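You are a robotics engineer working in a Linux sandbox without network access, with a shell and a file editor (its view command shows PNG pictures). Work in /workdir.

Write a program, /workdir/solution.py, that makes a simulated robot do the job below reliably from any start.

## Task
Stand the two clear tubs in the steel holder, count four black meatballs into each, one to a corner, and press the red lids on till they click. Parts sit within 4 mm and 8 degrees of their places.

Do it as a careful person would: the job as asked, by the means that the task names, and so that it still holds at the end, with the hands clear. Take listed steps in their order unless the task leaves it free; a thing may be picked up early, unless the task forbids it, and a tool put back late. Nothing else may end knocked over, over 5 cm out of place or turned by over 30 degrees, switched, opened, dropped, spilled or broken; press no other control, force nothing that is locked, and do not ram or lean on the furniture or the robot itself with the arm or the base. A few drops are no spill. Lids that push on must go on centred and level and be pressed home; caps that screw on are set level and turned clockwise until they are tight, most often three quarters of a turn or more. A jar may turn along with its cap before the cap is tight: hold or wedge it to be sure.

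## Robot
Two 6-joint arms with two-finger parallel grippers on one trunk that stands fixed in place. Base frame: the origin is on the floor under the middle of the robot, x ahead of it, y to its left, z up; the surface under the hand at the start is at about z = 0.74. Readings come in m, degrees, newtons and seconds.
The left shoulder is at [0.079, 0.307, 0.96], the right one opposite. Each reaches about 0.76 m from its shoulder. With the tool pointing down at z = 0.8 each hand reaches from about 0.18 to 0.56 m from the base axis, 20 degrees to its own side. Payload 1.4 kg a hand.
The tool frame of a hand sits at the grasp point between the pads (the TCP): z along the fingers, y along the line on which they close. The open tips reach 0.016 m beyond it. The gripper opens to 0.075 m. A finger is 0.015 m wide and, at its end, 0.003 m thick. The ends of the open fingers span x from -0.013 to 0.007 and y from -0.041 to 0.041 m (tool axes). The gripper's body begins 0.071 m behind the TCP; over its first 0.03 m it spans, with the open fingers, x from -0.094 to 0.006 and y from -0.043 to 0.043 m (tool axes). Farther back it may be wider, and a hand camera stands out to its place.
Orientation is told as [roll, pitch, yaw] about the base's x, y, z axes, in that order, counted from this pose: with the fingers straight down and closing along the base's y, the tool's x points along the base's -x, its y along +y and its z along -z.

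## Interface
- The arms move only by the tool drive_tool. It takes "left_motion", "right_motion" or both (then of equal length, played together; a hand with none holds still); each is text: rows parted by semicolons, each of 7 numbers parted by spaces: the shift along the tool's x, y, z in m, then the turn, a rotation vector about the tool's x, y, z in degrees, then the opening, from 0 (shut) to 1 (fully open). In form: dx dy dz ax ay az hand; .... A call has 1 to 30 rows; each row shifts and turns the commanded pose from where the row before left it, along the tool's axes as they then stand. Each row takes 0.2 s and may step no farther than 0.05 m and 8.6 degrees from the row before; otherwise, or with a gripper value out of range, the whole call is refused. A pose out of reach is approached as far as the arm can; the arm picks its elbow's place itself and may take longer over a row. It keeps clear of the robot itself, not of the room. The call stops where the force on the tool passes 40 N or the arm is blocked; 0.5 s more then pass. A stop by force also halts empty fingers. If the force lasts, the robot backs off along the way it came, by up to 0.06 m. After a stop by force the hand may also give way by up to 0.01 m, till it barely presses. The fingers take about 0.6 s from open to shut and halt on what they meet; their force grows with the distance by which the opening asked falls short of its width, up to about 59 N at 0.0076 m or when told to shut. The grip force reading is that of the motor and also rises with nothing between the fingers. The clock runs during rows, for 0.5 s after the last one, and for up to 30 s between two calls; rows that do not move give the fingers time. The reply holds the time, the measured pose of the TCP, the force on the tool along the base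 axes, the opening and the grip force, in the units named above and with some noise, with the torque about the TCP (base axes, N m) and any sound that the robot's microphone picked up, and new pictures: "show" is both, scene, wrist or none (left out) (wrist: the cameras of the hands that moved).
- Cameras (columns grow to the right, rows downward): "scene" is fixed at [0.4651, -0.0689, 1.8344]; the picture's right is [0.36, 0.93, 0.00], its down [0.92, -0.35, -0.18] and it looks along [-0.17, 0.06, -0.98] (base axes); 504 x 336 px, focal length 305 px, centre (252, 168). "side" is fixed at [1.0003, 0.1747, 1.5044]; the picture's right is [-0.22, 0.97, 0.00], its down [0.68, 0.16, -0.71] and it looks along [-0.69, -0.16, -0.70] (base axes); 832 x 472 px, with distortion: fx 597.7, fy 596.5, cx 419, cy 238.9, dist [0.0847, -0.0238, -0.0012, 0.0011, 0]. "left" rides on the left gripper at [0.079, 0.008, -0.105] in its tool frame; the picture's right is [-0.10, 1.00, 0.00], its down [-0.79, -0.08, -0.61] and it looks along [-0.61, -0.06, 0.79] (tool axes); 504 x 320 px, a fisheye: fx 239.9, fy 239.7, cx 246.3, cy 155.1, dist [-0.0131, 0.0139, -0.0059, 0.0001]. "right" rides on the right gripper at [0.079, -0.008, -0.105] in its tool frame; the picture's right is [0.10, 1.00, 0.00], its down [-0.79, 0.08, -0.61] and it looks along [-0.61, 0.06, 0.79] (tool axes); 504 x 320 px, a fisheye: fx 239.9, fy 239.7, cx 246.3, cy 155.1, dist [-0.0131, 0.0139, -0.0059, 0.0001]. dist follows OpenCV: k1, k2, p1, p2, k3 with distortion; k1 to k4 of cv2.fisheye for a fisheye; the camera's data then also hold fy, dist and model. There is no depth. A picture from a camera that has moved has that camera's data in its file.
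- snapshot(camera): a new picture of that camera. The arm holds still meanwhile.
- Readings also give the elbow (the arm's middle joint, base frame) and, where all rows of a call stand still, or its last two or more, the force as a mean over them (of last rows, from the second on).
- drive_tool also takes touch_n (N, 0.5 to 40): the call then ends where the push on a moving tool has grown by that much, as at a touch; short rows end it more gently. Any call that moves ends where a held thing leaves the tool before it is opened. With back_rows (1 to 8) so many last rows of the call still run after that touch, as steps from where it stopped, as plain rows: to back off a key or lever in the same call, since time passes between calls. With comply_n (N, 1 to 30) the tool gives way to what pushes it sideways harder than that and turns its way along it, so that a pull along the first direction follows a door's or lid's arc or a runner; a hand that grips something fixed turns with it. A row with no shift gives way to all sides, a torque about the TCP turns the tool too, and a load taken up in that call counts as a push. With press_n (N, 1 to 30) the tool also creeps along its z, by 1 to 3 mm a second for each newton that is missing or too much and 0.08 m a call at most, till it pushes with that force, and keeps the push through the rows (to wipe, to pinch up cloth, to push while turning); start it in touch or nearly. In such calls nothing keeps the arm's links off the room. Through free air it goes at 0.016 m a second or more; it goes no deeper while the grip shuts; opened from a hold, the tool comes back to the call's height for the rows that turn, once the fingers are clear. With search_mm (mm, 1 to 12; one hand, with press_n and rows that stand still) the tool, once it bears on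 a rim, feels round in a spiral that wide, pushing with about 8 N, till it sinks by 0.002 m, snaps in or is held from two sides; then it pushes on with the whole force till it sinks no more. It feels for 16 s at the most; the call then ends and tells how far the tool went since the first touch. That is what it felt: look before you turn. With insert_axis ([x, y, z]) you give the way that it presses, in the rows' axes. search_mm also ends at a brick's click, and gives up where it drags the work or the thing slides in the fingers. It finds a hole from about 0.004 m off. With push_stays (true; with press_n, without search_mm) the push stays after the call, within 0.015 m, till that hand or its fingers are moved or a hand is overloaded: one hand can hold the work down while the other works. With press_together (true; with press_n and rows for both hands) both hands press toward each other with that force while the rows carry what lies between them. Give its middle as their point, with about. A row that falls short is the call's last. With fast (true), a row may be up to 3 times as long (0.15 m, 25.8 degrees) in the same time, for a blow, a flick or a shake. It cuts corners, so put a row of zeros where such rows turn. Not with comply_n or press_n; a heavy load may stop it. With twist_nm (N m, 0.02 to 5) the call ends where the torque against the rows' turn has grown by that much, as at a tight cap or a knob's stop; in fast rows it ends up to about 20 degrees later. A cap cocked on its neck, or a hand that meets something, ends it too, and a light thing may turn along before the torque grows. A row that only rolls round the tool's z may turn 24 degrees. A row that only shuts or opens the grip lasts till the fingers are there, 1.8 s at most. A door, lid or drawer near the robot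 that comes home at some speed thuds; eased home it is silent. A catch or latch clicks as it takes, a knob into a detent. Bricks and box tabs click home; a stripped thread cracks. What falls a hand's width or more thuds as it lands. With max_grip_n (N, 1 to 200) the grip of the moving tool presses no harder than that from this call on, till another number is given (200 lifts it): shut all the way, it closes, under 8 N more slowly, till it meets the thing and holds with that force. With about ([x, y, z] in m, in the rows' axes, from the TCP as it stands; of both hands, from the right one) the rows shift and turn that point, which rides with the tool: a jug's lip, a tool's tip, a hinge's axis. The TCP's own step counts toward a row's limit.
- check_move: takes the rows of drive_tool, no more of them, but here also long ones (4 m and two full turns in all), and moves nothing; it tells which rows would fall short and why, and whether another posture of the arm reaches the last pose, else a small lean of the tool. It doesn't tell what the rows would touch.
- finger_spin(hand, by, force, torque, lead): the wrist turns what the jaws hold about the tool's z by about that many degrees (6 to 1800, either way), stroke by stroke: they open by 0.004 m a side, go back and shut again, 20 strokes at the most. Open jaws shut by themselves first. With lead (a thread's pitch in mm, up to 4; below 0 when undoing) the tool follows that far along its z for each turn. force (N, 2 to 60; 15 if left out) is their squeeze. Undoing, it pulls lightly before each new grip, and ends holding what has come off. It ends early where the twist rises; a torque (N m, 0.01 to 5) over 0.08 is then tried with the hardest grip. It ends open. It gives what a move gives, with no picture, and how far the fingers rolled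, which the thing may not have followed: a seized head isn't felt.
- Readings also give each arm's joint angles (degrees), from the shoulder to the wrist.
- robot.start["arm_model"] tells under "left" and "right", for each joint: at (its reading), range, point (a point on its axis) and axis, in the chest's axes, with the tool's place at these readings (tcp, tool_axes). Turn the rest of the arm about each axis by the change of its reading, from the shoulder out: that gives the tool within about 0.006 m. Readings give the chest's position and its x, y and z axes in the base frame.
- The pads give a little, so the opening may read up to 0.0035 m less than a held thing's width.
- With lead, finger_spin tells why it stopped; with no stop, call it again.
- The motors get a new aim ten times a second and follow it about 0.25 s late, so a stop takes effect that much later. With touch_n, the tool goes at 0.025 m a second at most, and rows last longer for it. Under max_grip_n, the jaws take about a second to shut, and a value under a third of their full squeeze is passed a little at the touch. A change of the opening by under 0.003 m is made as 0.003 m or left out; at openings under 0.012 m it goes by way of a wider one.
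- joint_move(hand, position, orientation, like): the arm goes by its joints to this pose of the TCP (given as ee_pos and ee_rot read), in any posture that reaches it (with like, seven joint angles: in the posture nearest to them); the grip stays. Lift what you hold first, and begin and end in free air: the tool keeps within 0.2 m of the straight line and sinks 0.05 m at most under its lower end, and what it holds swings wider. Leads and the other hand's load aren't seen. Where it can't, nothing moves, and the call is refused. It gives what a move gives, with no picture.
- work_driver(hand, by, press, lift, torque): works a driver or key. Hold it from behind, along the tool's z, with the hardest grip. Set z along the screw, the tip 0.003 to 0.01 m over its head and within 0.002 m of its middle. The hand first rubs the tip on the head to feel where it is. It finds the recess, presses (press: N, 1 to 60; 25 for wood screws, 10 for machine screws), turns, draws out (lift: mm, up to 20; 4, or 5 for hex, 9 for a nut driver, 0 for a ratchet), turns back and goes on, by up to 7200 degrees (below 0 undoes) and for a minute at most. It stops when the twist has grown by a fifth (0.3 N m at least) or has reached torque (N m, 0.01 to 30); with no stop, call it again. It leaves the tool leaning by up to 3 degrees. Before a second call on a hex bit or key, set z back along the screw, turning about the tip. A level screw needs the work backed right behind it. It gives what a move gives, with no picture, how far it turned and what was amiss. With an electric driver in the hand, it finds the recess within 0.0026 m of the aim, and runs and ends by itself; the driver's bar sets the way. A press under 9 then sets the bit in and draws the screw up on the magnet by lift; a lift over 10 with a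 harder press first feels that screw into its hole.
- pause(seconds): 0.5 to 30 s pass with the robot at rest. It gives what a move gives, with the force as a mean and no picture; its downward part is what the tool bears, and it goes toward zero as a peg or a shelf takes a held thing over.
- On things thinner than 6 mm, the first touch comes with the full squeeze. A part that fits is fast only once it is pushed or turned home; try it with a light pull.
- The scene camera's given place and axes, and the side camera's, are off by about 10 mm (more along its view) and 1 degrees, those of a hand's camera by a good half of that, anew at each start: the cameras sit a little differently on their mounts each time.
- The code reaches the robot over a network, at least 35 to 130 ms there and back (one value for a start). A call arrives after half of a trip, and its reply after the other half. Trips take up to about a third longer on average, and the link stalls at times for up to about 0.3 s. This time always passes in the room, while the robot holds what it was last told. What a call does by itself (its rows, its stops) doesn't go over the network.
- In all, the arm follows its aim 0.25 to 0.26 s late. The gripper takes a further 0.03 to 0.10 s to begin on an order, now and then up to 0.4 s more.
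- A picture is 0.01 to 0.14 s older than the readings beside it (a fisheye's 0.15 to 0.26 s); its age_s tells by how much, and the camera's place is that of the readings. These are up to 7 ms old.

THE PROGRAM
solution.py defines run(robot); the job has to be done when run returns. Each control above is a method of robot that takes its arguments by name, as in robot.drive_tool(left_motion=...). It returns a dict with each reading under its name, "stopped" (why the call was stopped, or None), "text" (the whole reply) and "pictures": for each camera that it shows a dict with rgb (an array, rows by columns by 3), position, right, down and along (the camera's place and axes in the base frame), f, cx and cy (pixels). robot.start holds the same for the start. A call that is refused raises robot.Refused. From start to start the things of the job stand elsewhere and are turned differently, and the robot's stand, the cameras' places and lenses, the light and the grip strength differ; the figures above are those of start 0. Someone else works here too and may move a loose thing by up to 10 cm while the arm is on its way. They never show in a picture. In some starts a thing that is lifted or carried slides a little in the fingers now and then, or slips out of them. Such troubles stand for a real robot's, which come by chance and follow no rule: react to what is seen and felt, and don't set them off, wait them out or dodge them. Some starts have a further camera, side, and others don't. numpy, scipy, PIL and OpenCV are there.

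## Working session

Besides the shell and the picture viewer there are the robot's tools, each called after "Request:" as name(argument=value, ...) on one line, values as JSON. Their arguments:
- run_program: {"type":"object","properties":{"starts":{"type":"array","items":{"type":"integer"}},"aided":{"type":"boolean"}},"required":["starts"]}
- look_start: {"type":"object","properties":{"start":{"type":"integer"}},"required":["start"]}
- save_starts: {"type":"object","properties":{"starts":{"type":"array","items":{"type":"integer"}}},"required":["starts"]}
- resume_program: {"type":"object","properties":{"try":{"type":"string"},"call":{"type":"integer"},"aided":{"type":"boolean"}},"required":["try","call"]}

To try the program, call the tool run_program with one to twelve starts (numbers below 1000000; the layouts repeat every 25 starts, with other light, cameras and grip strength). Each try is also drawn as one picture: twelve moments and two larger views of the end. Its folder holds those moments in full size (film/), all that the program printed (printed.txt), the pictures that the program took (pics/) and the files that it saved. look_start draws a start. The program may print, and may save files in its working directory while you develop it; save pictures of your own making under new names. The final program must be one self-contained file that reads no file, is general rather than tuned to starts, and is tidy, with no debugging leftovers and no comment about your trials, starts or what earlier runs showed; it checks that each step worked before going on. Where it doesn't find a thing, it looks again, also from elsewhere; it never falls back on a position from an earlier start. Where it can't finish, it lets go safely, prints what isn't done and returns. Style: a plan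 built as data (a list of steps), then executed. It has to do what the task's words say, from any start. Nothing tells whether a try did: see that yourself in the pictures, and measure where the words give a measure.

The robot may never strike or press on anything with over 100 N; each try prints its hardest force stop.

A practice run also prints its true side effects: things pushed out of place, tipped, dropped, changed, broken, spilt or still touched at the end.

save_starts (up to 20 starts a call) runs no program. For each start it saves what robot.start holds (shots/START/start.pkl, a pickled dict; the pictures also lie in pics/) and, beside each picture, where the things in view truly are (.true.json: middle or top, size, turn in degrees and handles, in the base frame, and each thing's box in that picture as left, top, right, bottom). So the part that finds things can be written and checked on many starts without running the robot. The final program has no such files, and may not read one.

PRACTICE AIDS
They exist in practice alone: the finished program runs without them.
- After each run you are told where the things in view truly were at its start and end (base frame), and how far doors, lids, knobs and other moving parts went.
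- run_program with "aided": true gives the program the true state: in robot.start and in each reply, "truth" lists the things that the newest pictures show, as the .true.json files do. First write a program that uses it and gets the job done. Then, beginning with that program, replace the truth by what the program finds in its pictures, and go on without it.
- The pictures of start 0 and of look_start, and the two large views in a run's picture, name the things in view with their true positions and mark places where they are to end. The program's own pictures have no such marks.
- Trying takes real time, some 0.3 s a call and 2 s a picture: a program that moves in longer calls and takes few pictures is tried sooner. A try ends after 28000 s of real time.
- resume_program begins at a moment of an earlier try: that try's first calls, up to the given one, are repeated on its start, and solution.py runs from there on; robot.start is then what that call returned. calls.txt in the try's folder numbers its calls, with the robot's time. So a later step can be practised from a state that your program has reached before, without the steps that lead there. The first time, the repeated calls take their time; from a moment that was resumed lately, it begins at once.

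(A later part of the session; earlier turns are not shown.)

```bash
cd /workdir; cat src/90_job*
```

```text
# ---------------------------------------------------------------- doing the job

ROUGHLY, LOOSELY, CLOSELY = tolerance(0.035, 0.035, 15, 15), tolerance(0.002, 0.002, 3, 3), tolerance(0.0012, 0.003, 2, 2)
FOR_HOOKING, FOR_DROPPING = tolerance(0.0012, 0.0018, 1.4, 0.9), tolerance(0.0007, 0.0018, 3, 4)
FOR_SPREADING, FOR_ROLLING = tolerance(0.001, 0.002, 4, 7), tolerance(0.0015, 0.002, 4, 7)
AWKWARD, MOST_STROKES, ROLLING_FORCE = 16, 24, 1.0
PRESS_FORCES, HARDEST_PRESS = (12, 22), 29

# How far a held thing may be from where it is thought to be: level across the fingers, along their closing line
# and upward, then turned about these three axes.
JUST_GRIPPED = np.array([0.002, 0.0005, 0.0005, 0.5 * DEG, 0.5 * DEG, 2 * DEG])
SLID = np.array([0.002, 0.0005, 0.004, 1 * DEG, 5 * DEG, 4 * DEG])


class Setback(Exception):
    """Something did not go as planned; the step is taken up afresh."""


class Worker:
    """Does the steps of the plan with one arm at a time, the other one parked."""

    def __init__(self, robot):
        self.robot = robot
        self.arms = [Arm(robot, "right"), Arm(robot, "left")]
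        self.active, self.bench, self.cameras, self.in_doubt = None, None, {}, False
        self.searches, self.strokes = 0, 0

    # ---- looking

    def fixed_views(self):
        """New pictures of the fixed cameras, with the robot blanked out, in the station frame once that is known."""
        views = []
        for name in ("scene", "side"):
            if name not in self.robot.start["pictures"]:
                continue
            view = View(self.robot.snapshot(camera=name)["pictures"][name])
            view.free = view.free.copy()
            cover(view, view.free, apply(inverse(view.told), list(itertools.product(*zip(*slab(*SHELF)[1:])))), 4)
            for arm in self.arms:
                centres, radii = arm.spheres(arm.links(), arm.opening)
                for centre, radius in zip(apply(inverse(view.told) @ arm.station, centres[0]), radii):
                    cover(view, view.free, centre + square(0, 0, radius + 0.01, radius + 0.01, 0))
            if name not in self.cameras:
                view.doubt = mount_doubt(view)
                found = self.find_station(view)
                if not found:
                    continue
                self.cameras[name] = inverse(found.pose)
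            view.pose, view.doubt = self.cameras[name], spread(0.002, 0.001, 0.2, 0.2)
            views.append(view)
        return views

    def find_station(self, view):
        """The fit of the station to a view in the base frame. The first one founds the station frame."""
        found = find_holder(view, TABLE_HEIGHT + BOARD_THICKNESS, station_edges)
        if found and not self.bench:
            self.bench = Bench(found[0])
            for arm in self.arms:
                arm.station = found[0]
        return found and found[1]

    def look(self, arm, just_gripped=False, again=True):
        """A view of the hand's camera. It tells where the hand is and how it holds its load."""
        view = arm.view()
        whole = view.free.copy()
        if arm.held and arm.held.kind != "tub":
            cover(view, view.free, apply(inverse(arm.mount) @ arm.hold, outline_points(arm.held.kind)), 5)
        fit = self.bench.register(view)
        if fit:
            arm.learn_place(view, fit)
        elif again:
            arm.send([], 1, show="wrist")
            return self.look(arm, just_gripped, False)
        view.placed, view.free = bool(fit), whole
        if arm.held and arm.held.kind == "ball":
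            self.see_held_ball(arm, view, just_gripped)
        elif arm.held and just_gripped:
            self.see_load(arm, view, JUST_GRIPPED, SURE[arm.held.kind] - 0.05)
        elif arm.held and arm.held.kind == "lid":
            self.see_load(arm, view, SLID, 0.8, least=0.003)
        return view

    def see_held_ball(self, arm, view, just_gripped):
        """Finds the ball between the fingers. When just gripped it still lies on the ground, which tells its depth."""
        centre = (arm.pose @ arm.hold)[:3, 3]
        if just_gripped:
            score, where = best_ball(view, np.r_[centre[:2], arm.held.pose[2, 3]], 0.004, circle_score)
            centre = steadied(view.eye, where[:3, 3], centre) if score > 0.3 else centre
        else:
            centre = slid_ball(view, centre, unit(np.cross(arm.pose[:3, 1], UP)))
        arm.hold[:3, 3] = apply(inverse(arm.pose), centre)

    def see_load(self, arm, view, play, support, least=0.0):
        """Finds the held tub or lid, given this much play; a shift of under least is put down to the picture."""
        kind, up, mask = arm.held.kind, arm.pose[2, :3], view.free.copy()
        if kind == "lid":
            reds = [apply(thing.pose, outline_points(kind)) for thing in self.bench.things() if thing.kind == kind]
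            label = apply(self.bench.holder, square(*LABEL, PLATE_TOP))
            for points in [np.linspace(label[:2], label[:1:-1], 5).reshape(-1, 3), *reds]:
                if view.sees(points).any():
                    cover(view, mask, apply(inverse(view.pose), points), 3)
        level = pose(proper([np.cross([0, 1, 0], up), [0, 1, 0], up]), apply(arm.hold, HANDLING[kind].height * UP))
        to_thing = carry_over(inverse(arm.hold) @ level)
        doubt = to_thing @ np.diag(play ** 2) @ to_thing.T
        fit = fit_edges(view, EDGES[kind], inverse(arm.mount) @ arm.hold, doubt, mask=mask, tries=30)
        if fit.count >= 4 and fit.support > support and np.linalg.norm((arm.mount @ fit.pose - arm.hold)[:3, 3]) >= least:
            arm.hold = arm.mount @ fit.pose

    def peer(self, arm, point, farther=0.0, avoid=()):
        """Moves the hand to where its camera sees the point well, in another turn than the poses to avoid, and looks."""
        goals = hand_poses(point, VIEW_POINT + farther * unit(VIEW_POINT - arm.mount[:3, 3]))
        wanted = 0.02 if arm.ready else 0.05
        costs, links = pose_costs(self.bench, arm, goals, arm.opening, arm.held, wanted, load_spheres(arm))
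        costs += way_costs(arm.links(), links)
        for other in avoid:
            costs += 6 * np.maximum(goals[:, :3, 1] @ other[:3, 1] - 0.6, 0) / 0.4
        if not costs.min() < 60:
            raise Setback("no place to look from")
        self.travel(arm, links[costs.argmin()])
        return self.look(arm)

    def survey(self, thorough=False):
        """Takes stock from the fixed cameras and, if thorough, from a hand's camera all round the board."""
        views = []
        if thorough:
            self.searches += 1
            for x, y in square(*BOARD[:2], 0.11, 0.13, 0)[:, :2]:
                arm = self.arms[int(apply(self.bench.station, [x, y, 0])[1] > 0.03)]
                self.take_turn(arm)
                views.append(self.peer(arm, np.array([x, y, 0]), 0.06 + 0.03 * (self.searches % 3)))
        self.take_turn(None)
        fixed = self.fixed_views()
        for view in fixed[:1]:
            self.bench.follow_holder(view)
        self.bench.take_stock(fixed + [view for view in views if view.placed])

    def take_bearings(self):
        """After a mishap: looks anew at the whole bench and into the open pockets."""
        arm, self.in_doubt = self.active, False
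        self.survey()
        if arm and not arm.held:
            self.take_turn(arm)
            for pocket in self.bench.pockets:
                if not pocket.lid:
                    self.inspect(arm, pocket)

    # ---- moving

    def mishap(self, text):
        self.in_doubt = True
        return Setback(text)

    def check(self, arm, stopped):
        """Raises a setback if the load has left the hand or the move was cut short."""
        if arm.held and arm.opening < HANDLING[arm.held.kind].width - 0.006:
            lost, arm.held = arm.held, None
            raise self.mishap(f"the {lost.kind} slipped out")
        if stopped and stopped != FELL_SHORT:
            raise self.mishap(f"the {arm.hand} arm {stopped.split(';')[0]}")

    def expect(self, arm, goal, within):
        if np.abs(arm.miss(goal) / within).max() > 1:
            raise Setback(f"the {arm.hand} hand does not get to its place")

    def travel(self, arm, end, show=True):
        postures = route(self.bench, arm, end) if self.bench else [arm.links(), end]
        self.check(arm, arm.follow(np.concatenate([arm.arc(a, b) for a, b in zip(postures, postures[1:])]), show=show))

    def travel_to(self, arm, goal):
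        links, room = arm.reach(goal)
        if room[0] < -1 * DEG:
            raise Setback("a pose on the way is out of reach")
        self.travel(arm, links[0])
        self.expect(arm, goal, ROUGHLY)

    def glide(self, arm, goal, speed=0.08, **options):
        self.check(arm, arm.glide(goal, speed, **options))

    def trim(self, arm, goal, within, tries=7):
        there = arm.trim(goal, within, tries)
        self.check(arm, arm.stopped)
        return there

    def park(self, arm):
        self.travel(arm, np.r_[PARKED[:5], np.clip(arm.links()[5], -1, 1)], show=False)

    def take_turn(self, arm):
        """Parks the arm at work and, unless arm is None, gets that one ready."""
        if self.active and self.active is not arm:
            self.park(self.active)
        self.active = arm
        if arm and not arm.ready:
            self.calibrate(arm)

    def calibrate(self, arm):
        """Learns how the camera sits on the hand and where the hand truly is, from three sides of the holder."""
        views, poses, mounted = [], [], False
        for farther in (0.13, 0.10, 0.07, 0.13, 0.16, 0.10, 0.13):
            view = self.peer(arm, self.bench.holder[:3, 3] + 0.02 * np.array([0, -1, 0]), farther, poses[-2:])
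            if not mounted:
                mounted = arm.find_mount()
                view = self.look(arm)
            poses.append(arm.pose)
            views += [view] * view.placed
            if len(views) == 3:
                arm.ready = True
                self.bench.map_pile(views)
                return
        raise Setback(f"the {arm.hand} camera does not find the holder")

    # ---- taking things

    def best_grasp(self, things, arms, target):
        options = [grasp._replace(cost=grasp.cost + 2.0 * (arm is not self.active) + 1.5 * (not arm.ready))
                   for arm in arms if things for grasp in grasps(self.bench, arm, things, target)]
        return min((grasp for grasp in options if grasp.cost < 80), key=lambda grasp: grasp.cost, default=None)

    def choose(self, kind, target):
        """The best grasp of any loose thing of the kind, with its arm ready; searches if none is known."""
        for search in (None, False, True):
            if search is not None:
                self.survey(search)
            while True:
                things = [thing for thing in self.bench.loose if thing.kind == kind]
                grasp = self.best_grasp(things, self.arms, target)
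                if kind == "ball" and (not grasp or grasp.cost > AWKWARD) and self.coax(things):
                    continue
                if not grasp:
                    break
                was_ready = grasp.arm.ready
                self.take_turn(grasp.arm)
                if was_ready:
                    return grasp
        raise Setback(f"no {kind} is found within reach")

    def coax(self, balls):
        """Rolls one of these balls, which lie too far off or too near a wall, a little way out; tells whether it did."""
        pairs = [(arm, ball) for arm in self.arms for ball in balls if self.strokes < MOST_STROKES]
        pairs.sort(key=lambda pair: hardship(self.bench, *pair, pair[1].pose[:3, 3]) + 15 * (pair[0] is not self.active))
        for arm, ball in pairs[:len(balls) + 1]:
            way = easier_way(self.bench, arm, ball)
            if way is not None and best_stroke(self.bench, arm, ball, way).cost < 50:
                self.strokes += 1
                self.take_turn(arm)
                self.roll(arm, ball, way)
                self.survey()
                return True
        return False

    def roll(self, arm, ball, way):
        """Draws the shut fingertips lightly over the ball's crown. Little else is in view there, so the ball places the hand."""
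        stroke = best_stroke(self.bench, arm, ball, way)
        start = ball.pose @ stroke.start
        if arm.opening > 0.003:
            arm.set_fingers(0, 15)
        self.travel_to(arm, raised(start, 0.035))
        score, seen = apparent_ball(arm.view(), ball.pose[:3, 3])
        if score < SURE["ball"]:
            self.bench.forget(ball)
            raise Setback("the ball is not where it was seen")
        arm.local = pose(None, ball.pose[:3, 3] - seen)
        self.glide(arm, raised(start, 0.008), 0.05)
        self.trim(arm, raised(start, 0.008), FOR_ROLLING, 4)
        self.expect(arm, raised(start, 0.008), 3 * FOR_ROLLING)
        start = raised(start, -0.003 - min(ROLLING_FORCE * np.sum(arm.slopes()[2] ** 2 / STIFFNESS), 0.006))
        for goal in (start, raised(start, stroke.length, way)):
            self.glide(arm, goal, 0.02, free=False)
        self.rise(arm, 0.04)

    def sight(self, arm, thing, span):
        """Looks at the thing and at what lies round it."""
        kinds = {other.kind for other in self.bench.loose} if span > 0.05 else {thing.kind}
        if thing not in self.bench.refresh(self.look(arm), thing, span, kinds):
            self.bench.forget(thing)
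            raise Setback(f"the {thing.kind} is not where it was seen")

    def fetch(self, kind, target):
        """Has a thing of the kind in hand, gripped so that it can be set on the target; returns the arm."""
        for arm in self.arms:
            if arm.held:
                self.take_turn(arm)
                if arm.held.kind == kind:
                    return arm
                self.put_back(arm)
        grasp, handling = self.choose(kind, target), HANDLING[kind]
        arm, thing = grasp.arm, grasp.thing

        def goal(height=0.0):
            return raised(thing.pose @ grasp.hold, height, thing.pose[:3, 2])

        for _ in range(4):
            if abs(arm.opening - grasp.opening) > 0.003:
                arm.set_fingers(grasp.opening)
            self.travel_to(arm, goal(HOVER))
            self.sight(arm, thing, 0.12)
            grasp = self.best_grasp([thing], [arm], target)
            if not grasp:
                thing.score -= 0.3
                raise Setback(f"the {kind} is out of reach")
            if np.abs(arm.miss(goal(HOVER)) / tolerance(0.015, 0.02, 12, 16)).max() < 1:
                break
        if abs(arm.opening - grasp.opening) > 0.003:
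            arm.set_fingers(grasp.opening)
        self.glide(arm, goal(handling.clear), show=True)
        self.sight(arm, thing, 0.03)
        self.trim(arm, goal(handling.clear), CLOSELY)
        self.expect(arm, goal(handling.clear), 3 * CLOSELY)
        self.glide(arm, goal(), 0.05)
        if arm.miss(goal())[2] < -0.007:
            self.glide(arm, goal(handling.clear))
            raise Setback(f"the fingers came down on the {kind}")
        self.trim(arm, goal(), LOOSELY, 3)
        arm.set_fingers(0, handling.force, show="wrist")
        if abs(arm.opening - handling.width) > 0.005:
            arm.set_fingers(grasp.opening)
            self.glide(arm, goal(HOVER))
            self.bench.vain.append((kind, thing.pose))
            raise Setback(f"the fingers missed the {kind}")
        self.bench.loose.remove(thing)
        arm.held, arm.hold = thing, inverse(arm.pose) @ thing.pose
        arm.hold[1, 3] -= apply(arm.hold, handling.height * UP)[1]
        self.look(arm, just_gripped=True)
        self.glide(arm, goal(0.035))
        return arm

    # ---- setting things down

    def bring(self, arm, goal, within):
        """Brings the load to the tool pose that goal() gives for the present hold, by turns looking and correcting."""
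        self.travel_to(arm, raised(goal(), 0.02))
        if not self.look(arm).placed:
            raise self.mishap("the holder is not where it was seen")
        self.glide(arm, goal(), 0.06, show=True)
        for left in range(4, -1, -1):
            self.look(arm)
            near = np.abs(arm.miss(goal()) / within).max() < 2.5
            if self.trim(arm, goal(), within, 6):
                if near:
                    return
            elif left:
                self.rise(arm, 0.008)
                self.glide(arm, goal(), 0.04, show=True)
        self.expect(arm, goal(), 2 * within)

    def pick_pose(self, arm, goals, opening, extra=0.0, wanted=0.008):
        """Which of these tool poses suits best to set the load down from; puts the load back if none will do."""
        costs, links = pose_costs(self.bench, arm, goals, opening, wanted=wanted, rise=0.025)
        costs += extra + way_costs(arm.links(), links)
        if not costs.min() < 120:
            self.put_back(arm)
            raise Setback("the place is out of reach with this grip")
        return costs.argmin()

    def hook(self, arm, target):
        """Sets the tub or lid in hand on the target, corner first; returns that corner and the tool pose for any stage."""
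        stages, opening = HOOKING[arm.held.kind], HANDLING[arm.held.kind].openings[0]
        options = list(itertools.product(quarters(target), square(0, 0, 1, 1, 0)))
        first, last = (np.array([hooked(target, *option, stage) for option in options]) @ inverse(arm.hold)
                       for stage in (stages[0], stages[-1]))
        option = options[self.pick_pose(arm, first, opening, pose_costs(self.bench, arm, last, opening)[0])]

        def goal(stage=stages[0]):
            return hooked(target, *option, stage) @ inverse(arm.hold)

        self.bring(arm, goal, FOR_HOOKING)
        arm.clicked = False
        for stage in stages[1:]:
            self.glide(arm, goal(stage), 0.02, free=False, show=stage is stages[-1])
        return option[1], goal

    def rise(self, arm, height):
        self.glide(arm, raised(arm.pose, height), 0.06)

    def let_go(self, arm, opening, height=0.03):
        thing, arm.held = arm.held, None
        thing.pose = arm.pose @ arm.hold
        arm.set_fingers(opening)
        self.rise(arm, height)
        return thing

    def put_back(self, arm, home=None):
        """Sets the load down on a free spot, as near as may be to the point home or to where it was taken from."""
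        home = arm.held.pose[:3, 3] if home is None else home
        spots, opening = free_spots(self.bench, arm.held), HANDLING[arm.held.kind].openings[-1]
        goals = spots @ inverse(arm.hold)
        costs, links = pose_costs(self.bench, arm, raised(goals, 0.005), opening, load=load_spheres(arm), rise=0.035)
        costs += way_costs(arm.links(), links) + 25 * np.linalg.norm(spots[:, :3, 3] - home, axis=1)
        if not np.isfinite(costs.min()):
            raise Setback(f"there is no place to put the {arm.held.kind} down")
        spot = spots[costs.argmin()]
        self.travel_to(arm, raised(spot @ inverse(arm.hold), 0.03))
        self.look(arm)
        self.glide(arm, spot @ inverse(arm.hold), 0.04, free=False)
        arm.relax()
        self.bench.loose.append(self.let_go(arm, opening))

    def inspect(self, arm, pocket, corner=None):
        """Looks into a pocket: whether a tub stands there and which corners hold a ball. What is amiss gets more looks."""
        views, poses = [], []
        for _ in range(3):
            view = self.peer(arm, apply(self.bench.seat(pocket), [0, 0, 0.015]), 0, poses)
            poses.append(arm.pose)
            views += [view] * view.placed
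            if view.placed and not pocket.tub and len(views) > 1:
                self.bench.see_tub(views, pocket)
            if view.placed and pocket.tub:
                self.bench.see_balls(view, pocket)
                if corner is None or corner in pocket.balls:
                    return

    def seat(self, pocket):
        seat = self.bench.seat(pocket)
        arm = self.fetch("tub", seat)
        pocket.nest = self.hook(arm, seat)[0]
        self.look(arm)
        if (arm.pose @ arm.hold)[2, 3] > seat[2, 3] + 0.005:
            self.rise(arm, 0.02)
            self.put_back(arm)
            raise Setback("the tub caught on the holder")
        arm.relax()
        self.let_go(arm, FULL_OPENING)
        self.inspect(arm, pocket)
        if not pocket.tub:
            raise self.mishap("the tub does not stand in the holder")

    def fill(self, pocket, corner):
        """Drops a ball into the corner. One that could only be taken with a far leaning hand is first laid down nearer."""
        target = pose(None, pocket.cell(corner))
        arm = self.fetch("ball", target)
        if lean_of(arm.pose) > STEEP_LEAN:
            self.put_back(arm, arm.shoulder() + 0.42 * unit(target[:3, 3] - arm.shoulder()))
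            arm = self.fetch("ball", target)
        opening = arm.opening + 0.008

        def goals():
            return drop_poses(arm, pocket.cell(0.98 * np.array(corner)), pocket.rim()[2, 3], opening, arm.hold[:3, 3])

        tipped = np.arccos(np.clip((goals() @ arm.hold)[:, 2, 2], -1, 1))
        best = self.pick_pose(arm, goals(), opening, tipping_cost(tipped), 0.004)
        self.bring(arm, lambda: goals()[best], FOR_DROPPING)
        self.let_go(arm, opening, 0.015)
        self.inspect(arm, pocket, corner)
        if corner not in pocket.balls:
            raise self.mishap("the ball does not lie in its corner")

    def spread(self, pocket):
        """Moves a ball that lies too far in out to its corner: the shut fingertips dip into the tub's middle and open."""
        corner = pocket.astray()[0]
        goals = spread_poses(pocket, corner)
        costs = np.array([pose_costs(self.bench, arm, goals, 0, wanted=0.0035, rise=0.025)[0] + 4 * (arm is not self.active)
                          for arm in self.arms])
        if not costs.min() < 60:
            raise Setback("there is no room for the fingertips")
        which, best = np.unravel_index(costs.argmin(), costs.shape)
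        arm = self.arms[which]
        self.take_turn(arm)
        arm.set_fingers(0, 15)
        self.bring(arm, lambda: goals[best], FOR_SPREADING)
        widest = spread_opening(arm, arm.pose, pocket.cell(0.98 * np.array(corner)))
        for opening in (widest - 0.0066, widest - 0.0033, widest, 0):
            arm.set_fingers(opening, 15)
        pocket.tub.pose = self.bench.seat(pocket)
        self.rise(arm, 0.03)
        self.inspect(arm, pocket)
        if pocket.astray():
            raise Setback("a ball lies off its place")

    def close(self, pocket):
        arm = self.fetch("lid", pocket.rim())
        goal, stopped = self.hook(arm, pocket.rim())[1], None
        for force in PRESS_FORCES:
            if not arm.clicked and not stopped:
                stopped = arm.push(goal((-0.002, 0, -0.005)), -force * UP)
        if not arm.clicked:
            arm.press(HARDEST_PRESS)
        arm.relax()
        self.check(arm, None)
        if not arm.clicked:
            self.rise(arm, 0.025)
            if len(arm.shunned) % 2:
                self.put_back(arm)
            raise Setback("the lid did not click")
        pocket.lid = arm.held
        self.let_go(arm, HANDLING["lid"].openings[0])

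    # ---- the plan

    def find_bench(self):
        """Parks both arms and finds the station with the fixed cameras or, failing that, from high up with a hand's."""
        for arm in self.arms:
            arm.sync()
            self.park(arm)
        self.fixed_views()
        for (arm, side), (x, y) in itertools.product(zip(self.arms, (-1, 1)), ((0.34, 0.2), (0.42, 0.1), (0.34, 0.05))):
            if not self.bench:
                if self.active not in (None, arm):
                    self.park(self.active)
                self.active = arm
                self.travel_to(arm, pose(turn([0, -15 * DEG, 0]) @ TOOL_DOWN, (x, side * y, 0.98)))
                self.find_station(arm.view())
        if not self.bench:
            raise Setback("the holder is not found")
        self.survey()

    def state(self, step):
        """Whether the step is done, and whether what it builds on is."""
        if step.action == "find_bench" or not self.bench:
            return bool(self.bench), step.action == "find_bench"
        pocket = self.bench.pockets[step.pocket]
        return {"seat": (pocket.tub, True), "fill": (step.corner in pocket.balls, pocket.tub and not pocket.lid),
                "spread": (not pocket.astray(), not pocket.lid),
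                "close": (pocket.lid, len(pocket.balls) == len(CORNERS))}[step.action]

    def do(self, step):
        self.strokes = 0
        for arm in self.arms:
            arm.shunned = []
        for _ in range(step.attempts):
            try:
                if self.in_doubt and self.bench:
                    self.take_bearings()
                done, due = self.state(step)
                if done or not due:
                    return
                arguments = [] if step.pocket is None else [self.bench.pockets[step.pocket]]
                getattr(self, step.action)(*arguments, *[step.corner] * bool(step.corner))
            except (Setback, self.robot.Refused) as setback:
                print(f"{step.text}: {setback}")
                if self.active:
                    self.active.shunned.append(self.active.links())

    def withdraw(self):
        """Puts down whatever is still held and takes the hands clear."""
        for _ in range(3):
            try:
                for arm in self.arms:
                    if arm.held:
                        self.take_turn(arm)
                        self.put_back(arm)
                return self.take_turn(None)
            except (Setback, self.robot.Refused) as setback:
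                print(f"withdraw: {setback}")


Step = namedtuple("Step", "text action attempts pocket corner", defaults=(None, None))


def filling(k):
    """The steps that fill tub k, diagonal by diagonal."""
    steps = []
    for n, corner in enumerate(CORNERS):
        steps += [Step(f"put ball {n + 1} into tub {k + 1}", "fill", 10, k, corner)]
        steps += [Step(f"see that {n + 1} balls sit in the corners of tub {k + 1}", "spread", 4, k)] * (n % 2)
    return steps


PLAN = [Step("find the things", "find_bench", 5),
        *(Step(f"stand tub {k + 1} in the holder", "seat", 10, k) for k in (0, 1)),
        *filling(0), *filling(1),
        *(Step(f"press the lid onto tub {k + 1}", "close", 10, k) for k in (0, 1))]


def run(robot):
    worker = Worker(robot)
    for step in PLAN:
        worker.do(step)
    worker.withdraw()
    for step in PLAN:
        if not worker.state(step)[0]:
            print("not done:", step.text)
```

```bash
cd /workdir; cat src/10* src/20* src/30* src/40*
```

```text
import itertools
from collections import namedtuple

import cv2
import numpy as np
from scipy import ndimage
from scipy.spatial.transform import Rotation

DEG = np.pi / 180
UP = np.array([0.0, 0.0, 1.0])
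TOOL_DOWN = np.diag([-1.0, 1.0, -1.0])


# ---------------------------------------------------------------- rigid motions

def pose(rot=None, at=(0, 0, 0)):
    out = np.eye(4)
    if rot is not None:
        out[:3, :3] = rot
    out[:3, 3] = at
    return out


def turn(vector):
    return cv2.Rodrigues(np.asarray(vector, float))[0]


def turn_of(rot):
    return Rotation.from_matrix(rot).as_rotvec()


def flat(x, y, z, yaw=0.0):
    return pose(turn([0, 0, yaw]), (x, y, z))


def inverse(t):
    return pose(t[:3, :3].T, -t[:3, :3].T @ t[:3, 3])


def apply(t, points):
    return np.asarray(points, float) @ t[:3, :3].T + t[:3, 3]


def nudge(six):
    """The small motion [shift, rotation vector] as a pose."""
    return pose(turn(six[3:]), six[:3])


def six_of(t):
    return np.r_[t[:3, 3], turn_of(t[:3, :3])]


def carry_over(t):
    """Maps a small motion given in the axes of frame t to the same motion in the outer frame."""
    rot = t[:3, :3]
    return np.block([[rot, np.cross(t[:3, 3], rot.T).T], [np.zeros((3, 3)), rot]])


def tolerance(shift, rise, tilt, yaw):
    """The sizes of a small motion, given in metres and degrees."""
    return np.array([shift, shift, rise, tilt * DEG, tilt * DEG, yaw * DEG])


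def spread(shift, rise, tilt, yaw):
    """The covariance of a small motion of about these sizes."""
    return np.diag(tolerance(shift, rise, tilt, yaw) ** 2)


def yaw_of(t):
    return np.arctan2(t[1, 0], t[0, 0])


def tilt_of(t):
    return np.arccos(np.clip(t[2, 2], -1, 1))


def wrap(angle, period=2 * np.pi):
    return (angle + period / 2) % period - period / 2


def unit(v):
    return v / (np.linalg.norm(v, axis=-1, keepdims=True) + 1e-12)


def proper(axes):
    """The rotation whose columns are nearest to the three given axes."""
    u, _, vt = np.linalg.svd(np.array(axes, float).T)
    return u @ vt


def quarters(where):
    return np.array([where @ flat(0, 0, 0, k * np.pi / 2) for k in range(4)])


def square(cx, cy, half_x, half_y, z):
    return np.array([[cx + sx * half_x, cy + sy * half_y, z] for sx, sy in ((1, -1), (1, 1), (-1, 1), (-1, -1))])


# ---------------------------------------------------------------- sizes of the things, in metres
# The station frame lies on the board under the middle of the holder as it is first seen: x along the holder,
# y from its label to the tray. Rectangles are given as middle x, y and half sizes.

TABLE_HEIGHT = 0.74
BOARD_THICKNESS = 0.010
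BOARD = (0.0405, 0.0075, 0.170, 0.190)
TRAY = (-0.0104, 0.1335, 0.1135, 0.0576)
TRAY_RIM, TRAY_WALL, TRAY_FLOOR = 0.0163, 0.007, 0.001
PLATE = (0.0, 0.0, 0.095, 0.0525)
PLATE_TOP = 0.0076
LABEL = (0.0, -0.0423, 0.0451, 0.0075)
POCKETS = ((-0.048, 0.0085), (0.048, 0.0085))
POCKET_OUTER, POCKET_INNER, POCKET_RIM = 0.038, 0.036, 0.018
POCKET_PLAY = 0.0009                            # how far off its middle a tub stands when drawn into a corner
WORK_RANGE = 0.36                               # how far from the middle of the board things are looked for

# A tub's and a lid's frame lies in the middle of its underside, a ball's in its centre.
TUB_HALF, TUB_HEIGHT, TUB_WALL, TUB_RIB = 0.0338, 0.0336, 0.0016, 0.0038
LID_HALF, LID_PLATE, LID_HEIGHT, LID_SKIRT, KNOB_RADIUS = 0.036, 0.0088, 0.0247, 0.007, 0.011
BALL_RADIUS, BALL_REST = 0.0137, 0.013
CORNERS = tuple((sx * 0.016, sy * 0.016) for sx, sy in ((-1, 1), (1, -1), (-1, -1), (1, 1)))

# A finger's outline in tool axes, y counted outward from its pad: front edge from the tip up, then the back edge.
FINGER_FRONT = np.array([[6.0, 2.3, 16.0], [6.1, 7.3, -12.0], [6.0, 23.6, -50.9], [6.0, 25.5, -64.0]]) / 1000
FINGER_BACK = np.array([[-5.6, 0.0, 16.0], [-56.2, 2.3, -42.5]]) / 1000
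RACK = np.array([[7.6, -33.0, -64.6], [8.1, -11.5, -64.7]]) / 1000
FULL_OPENING = 0.075
SHELF = (0.05, 0.0, 0.125, 0.43), 0.81, 0.872   # the beam that carries the arms, in the base frame


# ---------------------------------------------------------------- pictures

class View:
    """One picture: its lens, the image channels that the fits use, and where the camera is believed to be."""

    def __init__(self, picture):
        self.focal = np.array([picture["f"], picture.get("fy", picture["f"])], float)
        self.centre = np.array([picture["cx"], picture["cy"]], float) - 0.5
        self.dist = np.array(picture.get("dist", np.zeros(5)), float)
        self.fisheye = picture.get("model") == "fisheye"
        self.told = pose(proper([picture["right"], picture["down"], picture["along"]]), picture["position"])
        self.pose = self.told
        self.doubt = spread(0.012, 0.02, 1.3, 1.3)
        rgb = np.asarray(picture["rgb"], np.float32)
        grey = rgb[(rgb.min(2) > 0.6 * rgb.max(2)) & (rgb.min(2) > 40) & (rgb.max(2) < 245)]
        cast = np.median(grey / grey.mean(1, keepdims=True), 0) if len(grey) else np.ones(3, np.float32)
        self.rgb = rgb / cast
        logs = np.log(self.rgb + 16)
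        self.light, self.value = self.rgb.mean(2), self.rgb.max(2)
        self.red = self.rgb[..., 0] - self.rgb[..., 1:].mean(2)
        self.tint = (logs[..., 0] + logs[..., 1]) / 2 - logs[..., 2]
        height, width = self.light.shape
        self.grid = np.stack(np.meshgrid(np.arange(width), np.arange(height)), -1).astype(float)
        self.lens = np.ones((height, width), np.float32)
        if self.fisheye:
            rim = cv2.blur(self.value, (3, 3)) < 9
            rim &= np.linalg.norm(self.grid - self.centre, axis=-1) > 0.9 * self.focal[0]
            self.lens[ndimage.binary_dilation(rim, iterations=5)] = 0
        self.free = self.lens

    @property
    def eye(self):
        return self.pose[:3, 3]

    def pixels(self, points):
        """Pixels of points given in the camera's frame."""
        xy, z, k = points[..., :2], points[..., 2:], self.dist
        if self.fisheye:
            radius = np.linalg.norm(xy, axis=-1, keepdims=True) + 1e-12
            angle = np.arctan2(radius, z)
            a2 = np.minimum(angle, 1.4) ** 2
            plane = xy / radius * angle * (1 + a2 * (k[0] + a2 * (k[1] + a2 * (k[2] + a2 * k[3]))))
        else:
            plane = xy / np.maximum(z, 1e-3)
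            r2 = np.minimum((plane ** 2).sum(-1, keepdims=True), 1.5)
            slant = plane @ k[[3, 2]]
            plane = plane * (1 + r2 * (k[0] + r2 * (k[1] + r2 * k[4])) + 2 * slant[..., None]) + r2 * k[[3, 2]]
        return plane * self.focal + self.centre

    def project(self, points):
        return self.pixels(apply(inverse(self.pose), points))

    def rays(self, pixels):
        """Unit rays through pixels, in the camera's frame."""
        def undistorted(uv):
            plane = (uv - self.centre) / self.focal
            if not self.fisheye:
                return unit(np.concatenate([plane, np.ones_like(plane[..., :1])], -1))
            angle = np.linalg.norm(plane, axis=-1, keepdims=True)
            return np.concatenate([unit(plane) * np.sin(angle), np.cos(angle)], -1)

        guess = pixels = np.asarray(pixels, float)
        for _ in range(4):
            guess = guess + pixels - self.pixels(undistorted(guess))
        return undistorted(guess)

    def on_plane(self, pixels, z):
        rays = self.rays(pixels) @ self.pose[:3, :3].T
        return self.eye + rays * (z - self.eye[2]) / np.minimum(rays[..., 2:], -1e-3)

    @staticmethod
    def sample(image, pixels):
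        rows = np.asarray(pixels, np.float32).reshape(-1, 2)
        padded = np.zeros((-(-len(rows) // 256) * 256, 2), np.float32)
        padded[:len(rows)] = np.clip(rows, -9, 9999)
        got = cv2.remap(image, padded.reshape(-1, 256, 2), None, cv2.INTER_LINEAR)
        return got.reshape(len(padded), -1)[:len(rows)].reshape(np.shape(pixels)[:-1] + image.shape[2:])

    def sees(self, points):
        return self.sample(self.free, self.project(points)) > 0.99


# ---------------------------------------------------------------- fitting edge models to a picture

# An edge runs from a to b. Its cue names how it shows; inside is a point on the side where the cue is high.
Edge = namedtuple("Edge", "a b cue inside weight", defaults=(None, 1.0))
Fit = namedtuple("Fit", "pose doubt info pull support count score")

# cue: image channel, profile, sign (0: either way round), the contrast that counts as half sure
CUES = {"step": ("light", "slope", 0, 0.10), "red": ("red", "slope", 1, 0.15), "dark": ("value", "slope", -1, 0.15),
        "tint": ("tint", "slope", 1, 0.02), "dim": ("light", "slope", 0, 0.04), "line": ("light", "ridge", 1, 0.03),
        "rib": ("tint", "ridge", 1, 0.008)}
PROFILE_STEP = 0.5


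def ring(corners, cue, inside=None, weight=1.0):
    return [Edge(a, b, cue, inside, weight) for a, b in zip(corners, np.roll(corners, -1, 0))]


def box_outline(low, high, eye, cue, weight=1.0):
    """The edges that make the silhouette of a box seen from eye."""
    ends, middle, edges = np.array([low, high], float), (np.array(low) + high) / 2, []
    facing = np.array([eye < ends[0], eye > ends[1]])
    for axis, i, j in itertools.product(range(3), (0, 1), (0, 1)):
        u, v = (axis + 1) % 3, (axis + 2) % 3
        if facing[i, u] != facing[j, v]:
            line = ends.copy()
            line[:, u], line[:, v] = ends[i, u], ends[j, v]
            edges.append(Edge(line[0], line[1], cue, middle, weight))
    return edges


def hidden(points, eye, boxes):
    """Which points lie behind any of the boxes (frame, low, high), seen from eye."""
    out = np.zeros(points.shape[:-1], bool)
    for frame, low, high in boxes:
        back = inverse(frame)
        start = apply(back, points)
        way = apply(back, eye) - start + 1e-12
        near, far = (np.add(low, 2e-4) - start) / way, (np.subtract(high, 2e-4) - start) / way
        leave = np.maximum(near, far).min(-1)
        out |= (np.minimum(near, far).max(-1) < leave) & (leave > 0)
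    return out


def cut_up(view, edges, seen, boxes, mask):
    """Cuts edges into pieces of some 14 pixels; returns the clear pieces' points and the edge of each."""
    pieces, owners = [], []
    for index, edge in enumerate(edges):
        line = view.pixels(apply(seen, np.linspace(edge.a, edge.b, 3)))
        length = min(np.linalg.norm(np.diff(line, axis=0), axis=1).sum(), 420)
        if length > 7:
            count = max(1, round(length / 14))
            along = np.linspace(2 / length, 1 - 2 / length, 7 * count).reshape(count, 7, 1)
            pieces.append(edge.a + along * (np.array(edge.b) - edge.a))
            owners += [index] * count
    if not pieces:
        return np.zeros((0, 7, 3)), np.zeros(0, int)
    pieces = np.concatenate(pieces)
    clear = view.sample(mask, view.pixels(apply(seen, pieces))) > 0.99
    clear &= ~hidden(pieces, inverse(seen)[:3, 3], boxes)
    keep = clear.all(1)
    return pieces[keep], np.array(owners)[keep]


def edge_peaks(view, edges, pieces, owners, seen, doubt, mask):
    """For each piece: how a small motion shifts it across itself, and where and how strongly its cue shows nearby."""
    uv = view.pixels(apply(seen, pieces))
    middle = pieces[:, 3]
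    normal = unit(uv[:, -1] - uv[:, 0]) @ np.array([[0, 1.0], [-1, 0]])
    inside = np.array([p if edges[o].inside is None else edges[o].inside for p, o in zip(middle, owners)])
    towards = view.pixels(apply(seen, middle + 0.05 * (inside - middle))) - uv[:, 3]
    normal *= np.where((towards * normal).sum(1) < 0, -1, 1)[:, None]
    motions = np.concatenate([np.broadcast_to(np.eye(3), (len(middle), 3, 3)), np.cross(np.eye(3), middle[:, None])], 1)
    moved = view.pixels(apply(seen, middle[:, None] + 1e-5 * motions)) - uv[:, 3:4]
    slope = (moved * normal[:, None]).sum(-1) / 1e-5
    reach = np.clip(3 * np.sqrt(np.einsum("ni,ij,nj->n", slope, doubt, slope)), 0, 28) + 2.5
    offsets = np.arange(-np.ceil(reach.max()) - 3, np.ceil(reach.max()) + 3.1, PROFILE_STEP)
    spots = uv[:, :, None] + offsets[:, None] * normal[:, None, None]
    usable = ndimage.minimum_filter1d(view.sample(mask, spots).min(1), 7, axis=1) > 0.5
    usable &= np.abs(offsets) <= reach[:, None]
    response = np.zeros(usable.shape)
    cues = np.array([edges[o].cue for o in owners])
    for cue in set(cues):
        channel, profile, sign, half = CUES[cue]
        across = view.sample(getattr(view, channel), spots[cues == cue]).mean(1)
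        if profile == "slope":
            found = 6.5 * ndimage.gaussian_filter1d(across, 1.5 if channel in ("light", "value") else 2.0, axis=1, order=1)
        else:
            found = ndimage.gaussian_filter1d(across, 1.2, axis=1) - ndimage.gaussian_filter1d(across, 5.0, axis=1)
        if channel != "tint":
            found /= ndimage.uniform_filter1d(view.sample(view.light, spots[cues == cue, 3]), 15, axis=1) + 25
        response[cues == cue] = (found * sign if sign else np.abs(found)) / half
    left, mid, right = response[:, :-2], response[:, 1:-1], response[:, 2:]
    height = np.where((mid > left) & (mid >= right) & usable[:, 1:-1], np.maximum(mid, 0), 0)
    where = offsets[1:-1] + PROFILE_STEP * (left - right) / np.minimum(2 * (left - 2 * mid + right), -1e-9)
    best = np.argsort(-height, axis=1)[:, :5]
    height, where = np.take_along_axis(height, best, 1), np.take_along_axis(where, best, 1)
    strength = height ** 2 / (1 + height ** 2) * (0.4 + 0.6 * height / (height[:, :1] + 1e-9))
    return slope, np.where(height > 0, where, 0), strength


def best_motion(slope, where, strength, weight, doubt, home, tries):
    """The likeliest small motion, by annealed soft matching from many starting points drawn from the prior."""
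    prior = np.linalg.inv(doubt)
    motion = home + np.random.default_rng(0).standard_normal((tries, 6)) @ np.linalg.cholesky(doubt).T
    motion[0] = 0
    outer = (slope[:, :, None] * slope[:, None]).reshape(-1, 36)
    for blur in (4.0, 3.0, 2.2, 1.6, 1.2, 0.9, 0.7, 0.7, 0.7)[0 if tries > 1 else 4:]:
        match = 12 * strength * np.exp(-0.5 * ((where - (motion @ slope.T)[..., None]) / blur) ** 2)
        total = match.sum(-1)
        share = match / (1 + total[..., None]) * weight[:, None] / blur ** 2
        info, pull = (share.sum(-1) @ outer).reshape(-1, 6, 6), (share * where).sum(-1) @ slope
        score = np.log1p(total) @ weight - 0.5 * np.einsum("si,ij,sj->s", motion - home, prior, motion - home)
        motion = np.linalg.solve(info + prior, (pull + prior @ home)[..., None])[..., 0]
    best = score.argmax()
    support = np.average(total[best] / (1 + total[best]), weights=weight)
    return motion[best], info[best], pull[best], support, score[best]


def fit_edges(view, model, seen, doubt, boxes=(), mask=None, tries=60):
    """Fits a rigid model to a picture.

    model(eye) lists its edges, seen is its guessed pose in the camera's frame and doubt the covariance of that
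    guess, in the model's axes. The result's info and pull are what the picture alone says of a motion from the guess.
    """
    mask = view.free if mask is None else mask
    now, window, fit = seen, doubt, Fit(seen, doubt, np.zeros((6, 6)), np.zeros(6), 0.0, 0, 0.0)
    for starts in (tries, tries // 4 + 1, 1):
        edges = model(inverse(now)[:3, 3])
        pieces, owners = cut_up(view, edges, now, boxes, mask)
        if len(pieces) < 3:
            break
        weight = np.array([edges[o].weight for o in owners])
        peaks = edge_peaks(view, edges, pieces, owners, now, window, mask)
        gone = six_of(inverse(seen) @ now)
        motion, info, pull, support, score = best_motion(*peaks, weight, doubt, -gone, starts)
        now = now @ nudge(motion)
        after = np.linalg.inv(np.linalg.inv(doubt) + info)
        window = after * 4 + window / 8
        fit = Fit(now, after, info, pull + info @ gone, support, len(pieces), score)
    return fit


# ---------------------------------------------------------------- what the things look like

def on_finger(points, side, opening):
    return (points + [0, opening / 2, 0]) * [1, side, 1]


def gripper_edges(hand, opening):
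    """The dark outline of the fingers. The rack sits on the finger at the robot's own side."""
    edges, outer = [], 1 if hand == "left" else -1
    for side in (1, -1):
        front, back = on_finger(FINGER_FRONT, side, opening), on_finger(FINGER_BACK, side, opening)
        inside = on_finger(np.array([-0.01, 0.008, -0.04]), side, opening)
        end = back[0] + (0.7 if side == outer else 1.0) * (back[1] - back[0])
        edges += [Edge(a, b, "dark", inside) for a, b in ((front[0], front[1]), (front[1], front[2]), (back[0], end))]
    if opening > 0.06:
        rack = on_finger(RACK, outer, opening)
        edges.append(Edge(rack[0], rack[1], "dark", rack[0] - 0.01 * UP))
    return edges


def cover(view, mask, points, margin=2):
    """Clears the convex outline of points (camera frame) in mask."""
    hull = cv2.convexHull(np.clip(view.pixels(points), -2000, 2000).round().astype(np.int32))
    cv2.fillConvexPoly(mask, hull, 0)
    cv2.polylines(mask, [hull], True, 0, 2 * margin + 1)


def gripper_mask(view, mount, opening):
    mask, seen = view.lens.copy(), inverse(mount)
    for side in (1, -1):
        front = on_finger(FINGER_FRONT, side, opening)
        back = on_finger(FINGER_BACK[0] + np.outer([0, 0.5, 1.3], FINGER_BACK[1] - FINGER_BACK[0]), side, opening)
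        cover(view, mask, apply(seen, np.r_[front[:2], back[:2]]))
        cover(view, mask, apply(seen, np.r_[front[1:], back[1:]]))
    half = max(0.045, opening / 2 + 0.026)
    body = itertools.product((-0.094, 0.009), np.linspace(-half, half, 9), (-0.063, -0.1, -0.2))
    cover(view, mask, apply(seen, list(body)))
    return mask


def hand_spheres(opening, camera):
    """Spheres (x, y, z, radius) in tool axes that enclose the fingers, the gripper's body and its camera."""
    spheres = []
    for z in (0.0148, 0.011, 0.006, 0.0, -0.008, -0.018, -0.03, -0.042, -0.054):
        radius = np.interp(-z, -FINGER_FRONT[:, 2], FINGER_FRONT[:, 1]) / 2
        front, back = FINGER_FRONT[0, 0] - radius, np.interp(-z, -FINGER_BACK[:, 2], FINGER_BACK[:, 0]) + radius
        for x, side in itertools.product(np.linspace(front, back, int((front - back) / 0.014) + 3), (1, -1)):
            spheres.append((x, side * (opening / 2 + radius), z, radius))
    body = itertools.product(np.linspace(-0.079, -0.005, 4), np.linspace(-0.031, 0.031, 4))
    spheres += [(x, y, -0.082, 0.02) for x, y in body] + [(-0.045, 0, z, 0.042) for z in (-0.125, -0.165)]
    stalk = np.linspace([-0.005, 0, -0.145], camera + [0, 0, -0.015], 5)
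    return spheres + [(*point, 0.012) for point in stalk] + [(*(camera + [0.005, 0, -0.007]), 0.023)]


def slab(place, bottom, top, frame=np.eye(4)):
    x, y, half_x, half_y = place
    return frame, np.array([x - half_x, y - half_y, bottom]), np.array([x + half_x, y + half_y, top])


def fence(place, thickness, top, frame=np.eye(4)):
    """The four walls just inside a rectangle, as boxes."""
    x, y, half_x, half_y = place
    half = thickness / 2
    return [slab(wall, 0, top, frame) for side in (1, -1)
            for wall in ((x + side * (half_x - half), y, half, half_y), (x, y + side * (half_y - half), half_x, half))]


def holder_boxes(frame=np.eye(4)):
    boxes = [slab(PLATE, 0, PLATE_TOP, frame)]
    for x, y in POCKETS:
        boxes += fence((x, y, POCKET_OUTER, POCKET_OUTER), POCKET_OUTER - POCKET_INNER, POCKET_RIM, frame)
    return boxes


def walls(place, bottom, top, eye, outward=1):
    """Top and bottom edges of those of a rectangle's four walls whose face is turned to the eye."""
    edges = []
    for high, low in zip(ring(square(*place, top), "step"), ring(square(*place, bottom), "step", weight=0.6)):
        if outward * np.cross(unit(high.b - high.a), UP) @ unit(eye - high.a) > 0.08:
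            edges += [high, low]
    return edges


def moved(edges, frame):
    return [e._replace(a=apply(frame, e.a), b=apply(frame, e.b), inside=None if e.inside is None else apply(frame, e.inside))
            for e in edges]


def holder_edges(eye):
    edges = ring(square(*LABEL, PLATE_TOP), "red", np.array([*LABEL[:2], PLATE_TOP]), 2.0)
    edges += ring(square(*PLATE, PLATE_TOP), "step") + walls(PLATE, 0, PLATE_TOP, eye)[1::2]
    for (x, y), (half, outward) in itertools.product(POCKETS, ((POCKET_OUTER, 1), (POCKET_INNER, -1))):
        edges += walls((x, y, half, half), PLATE_TOP, POCKET_RIM, eye, outward)
    return edges


def station_edges(eye, holder=np.eye(4)):
    edges = moved(holder_edges(apply(inverse(holder), eye)), holder)
    for edge in ring(square(*TRAY, TRAY_RIM), "line", weight=0.5):
        corner = 0.018 * unit(edge.b - edge.a)
        edges.append(edge._replace(a=edge.a + corner, b=edge.b - corner))
    board = ring(square(*BOARD, 0), "step") + walls(BOARD, -BOARD_THICKNESS, 0, eye)[1::2]
    return edges + [edge._replace(weight=0.4) for edge in board]


def tub_edges(eye):
    """Each wall shows as a yellowish band between its top and bottom edge, the ribs as lines."""
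    edges, inner = [], TUB_HALF - TUB_WALL
    for quarter in range(4):
        side = flat(0, 0, 0, quarter * np.pi / 2)
        middle = np.array([TUB_HALF, 0, TUB_HEIGHT / 2])
        facing = unit(apply(inverse(side), eye) - middle)[0]
        lines = ((TUB_HALF, 0), (inner, TUB_HEIGHT)) if facing > 0 else ((TUB_HALF, TUB_HEIGHT), (inner, 0.001))
        for x, z in lines if abs(facing) > 0.1 else ():
            a, b = np.array([x, -x, z]), np.array([x, x, z])
            edges += moved([Edge(a, b, "tint", middle), Edge(a, b, "dim", None, 0.5)], side)
        if abs(facing) <= 0.1:
            edges += moved([Edge(middle + [0, -0.03, 0], middle + [0, 0.03, 0], "rib")], side)
        if quarter < 2:
            edges += moved([Edge(np.array([-0.03, 0, TUB_RIB]), np.array([0.03, 0, TUB_RIB]), "rib")], side)
    outline = box_outline([-TUB_HALF, -TUB_HALF, 0], [TUB_HALF, TUB_HALF, TUB_HEIGHT], eye, "tint")
    return edges + [edge for edge in outline if edge.a[2] != edge.b[2]]


def lid_edges(eye):
    return box_outline([-LID_HALF, -LID_HALF, 0], [LID_HALF, LID_HALF, LID_PLATE], eye, "red")


EDGES = {"tub": tub_edges, "lid": lid_edges}
```

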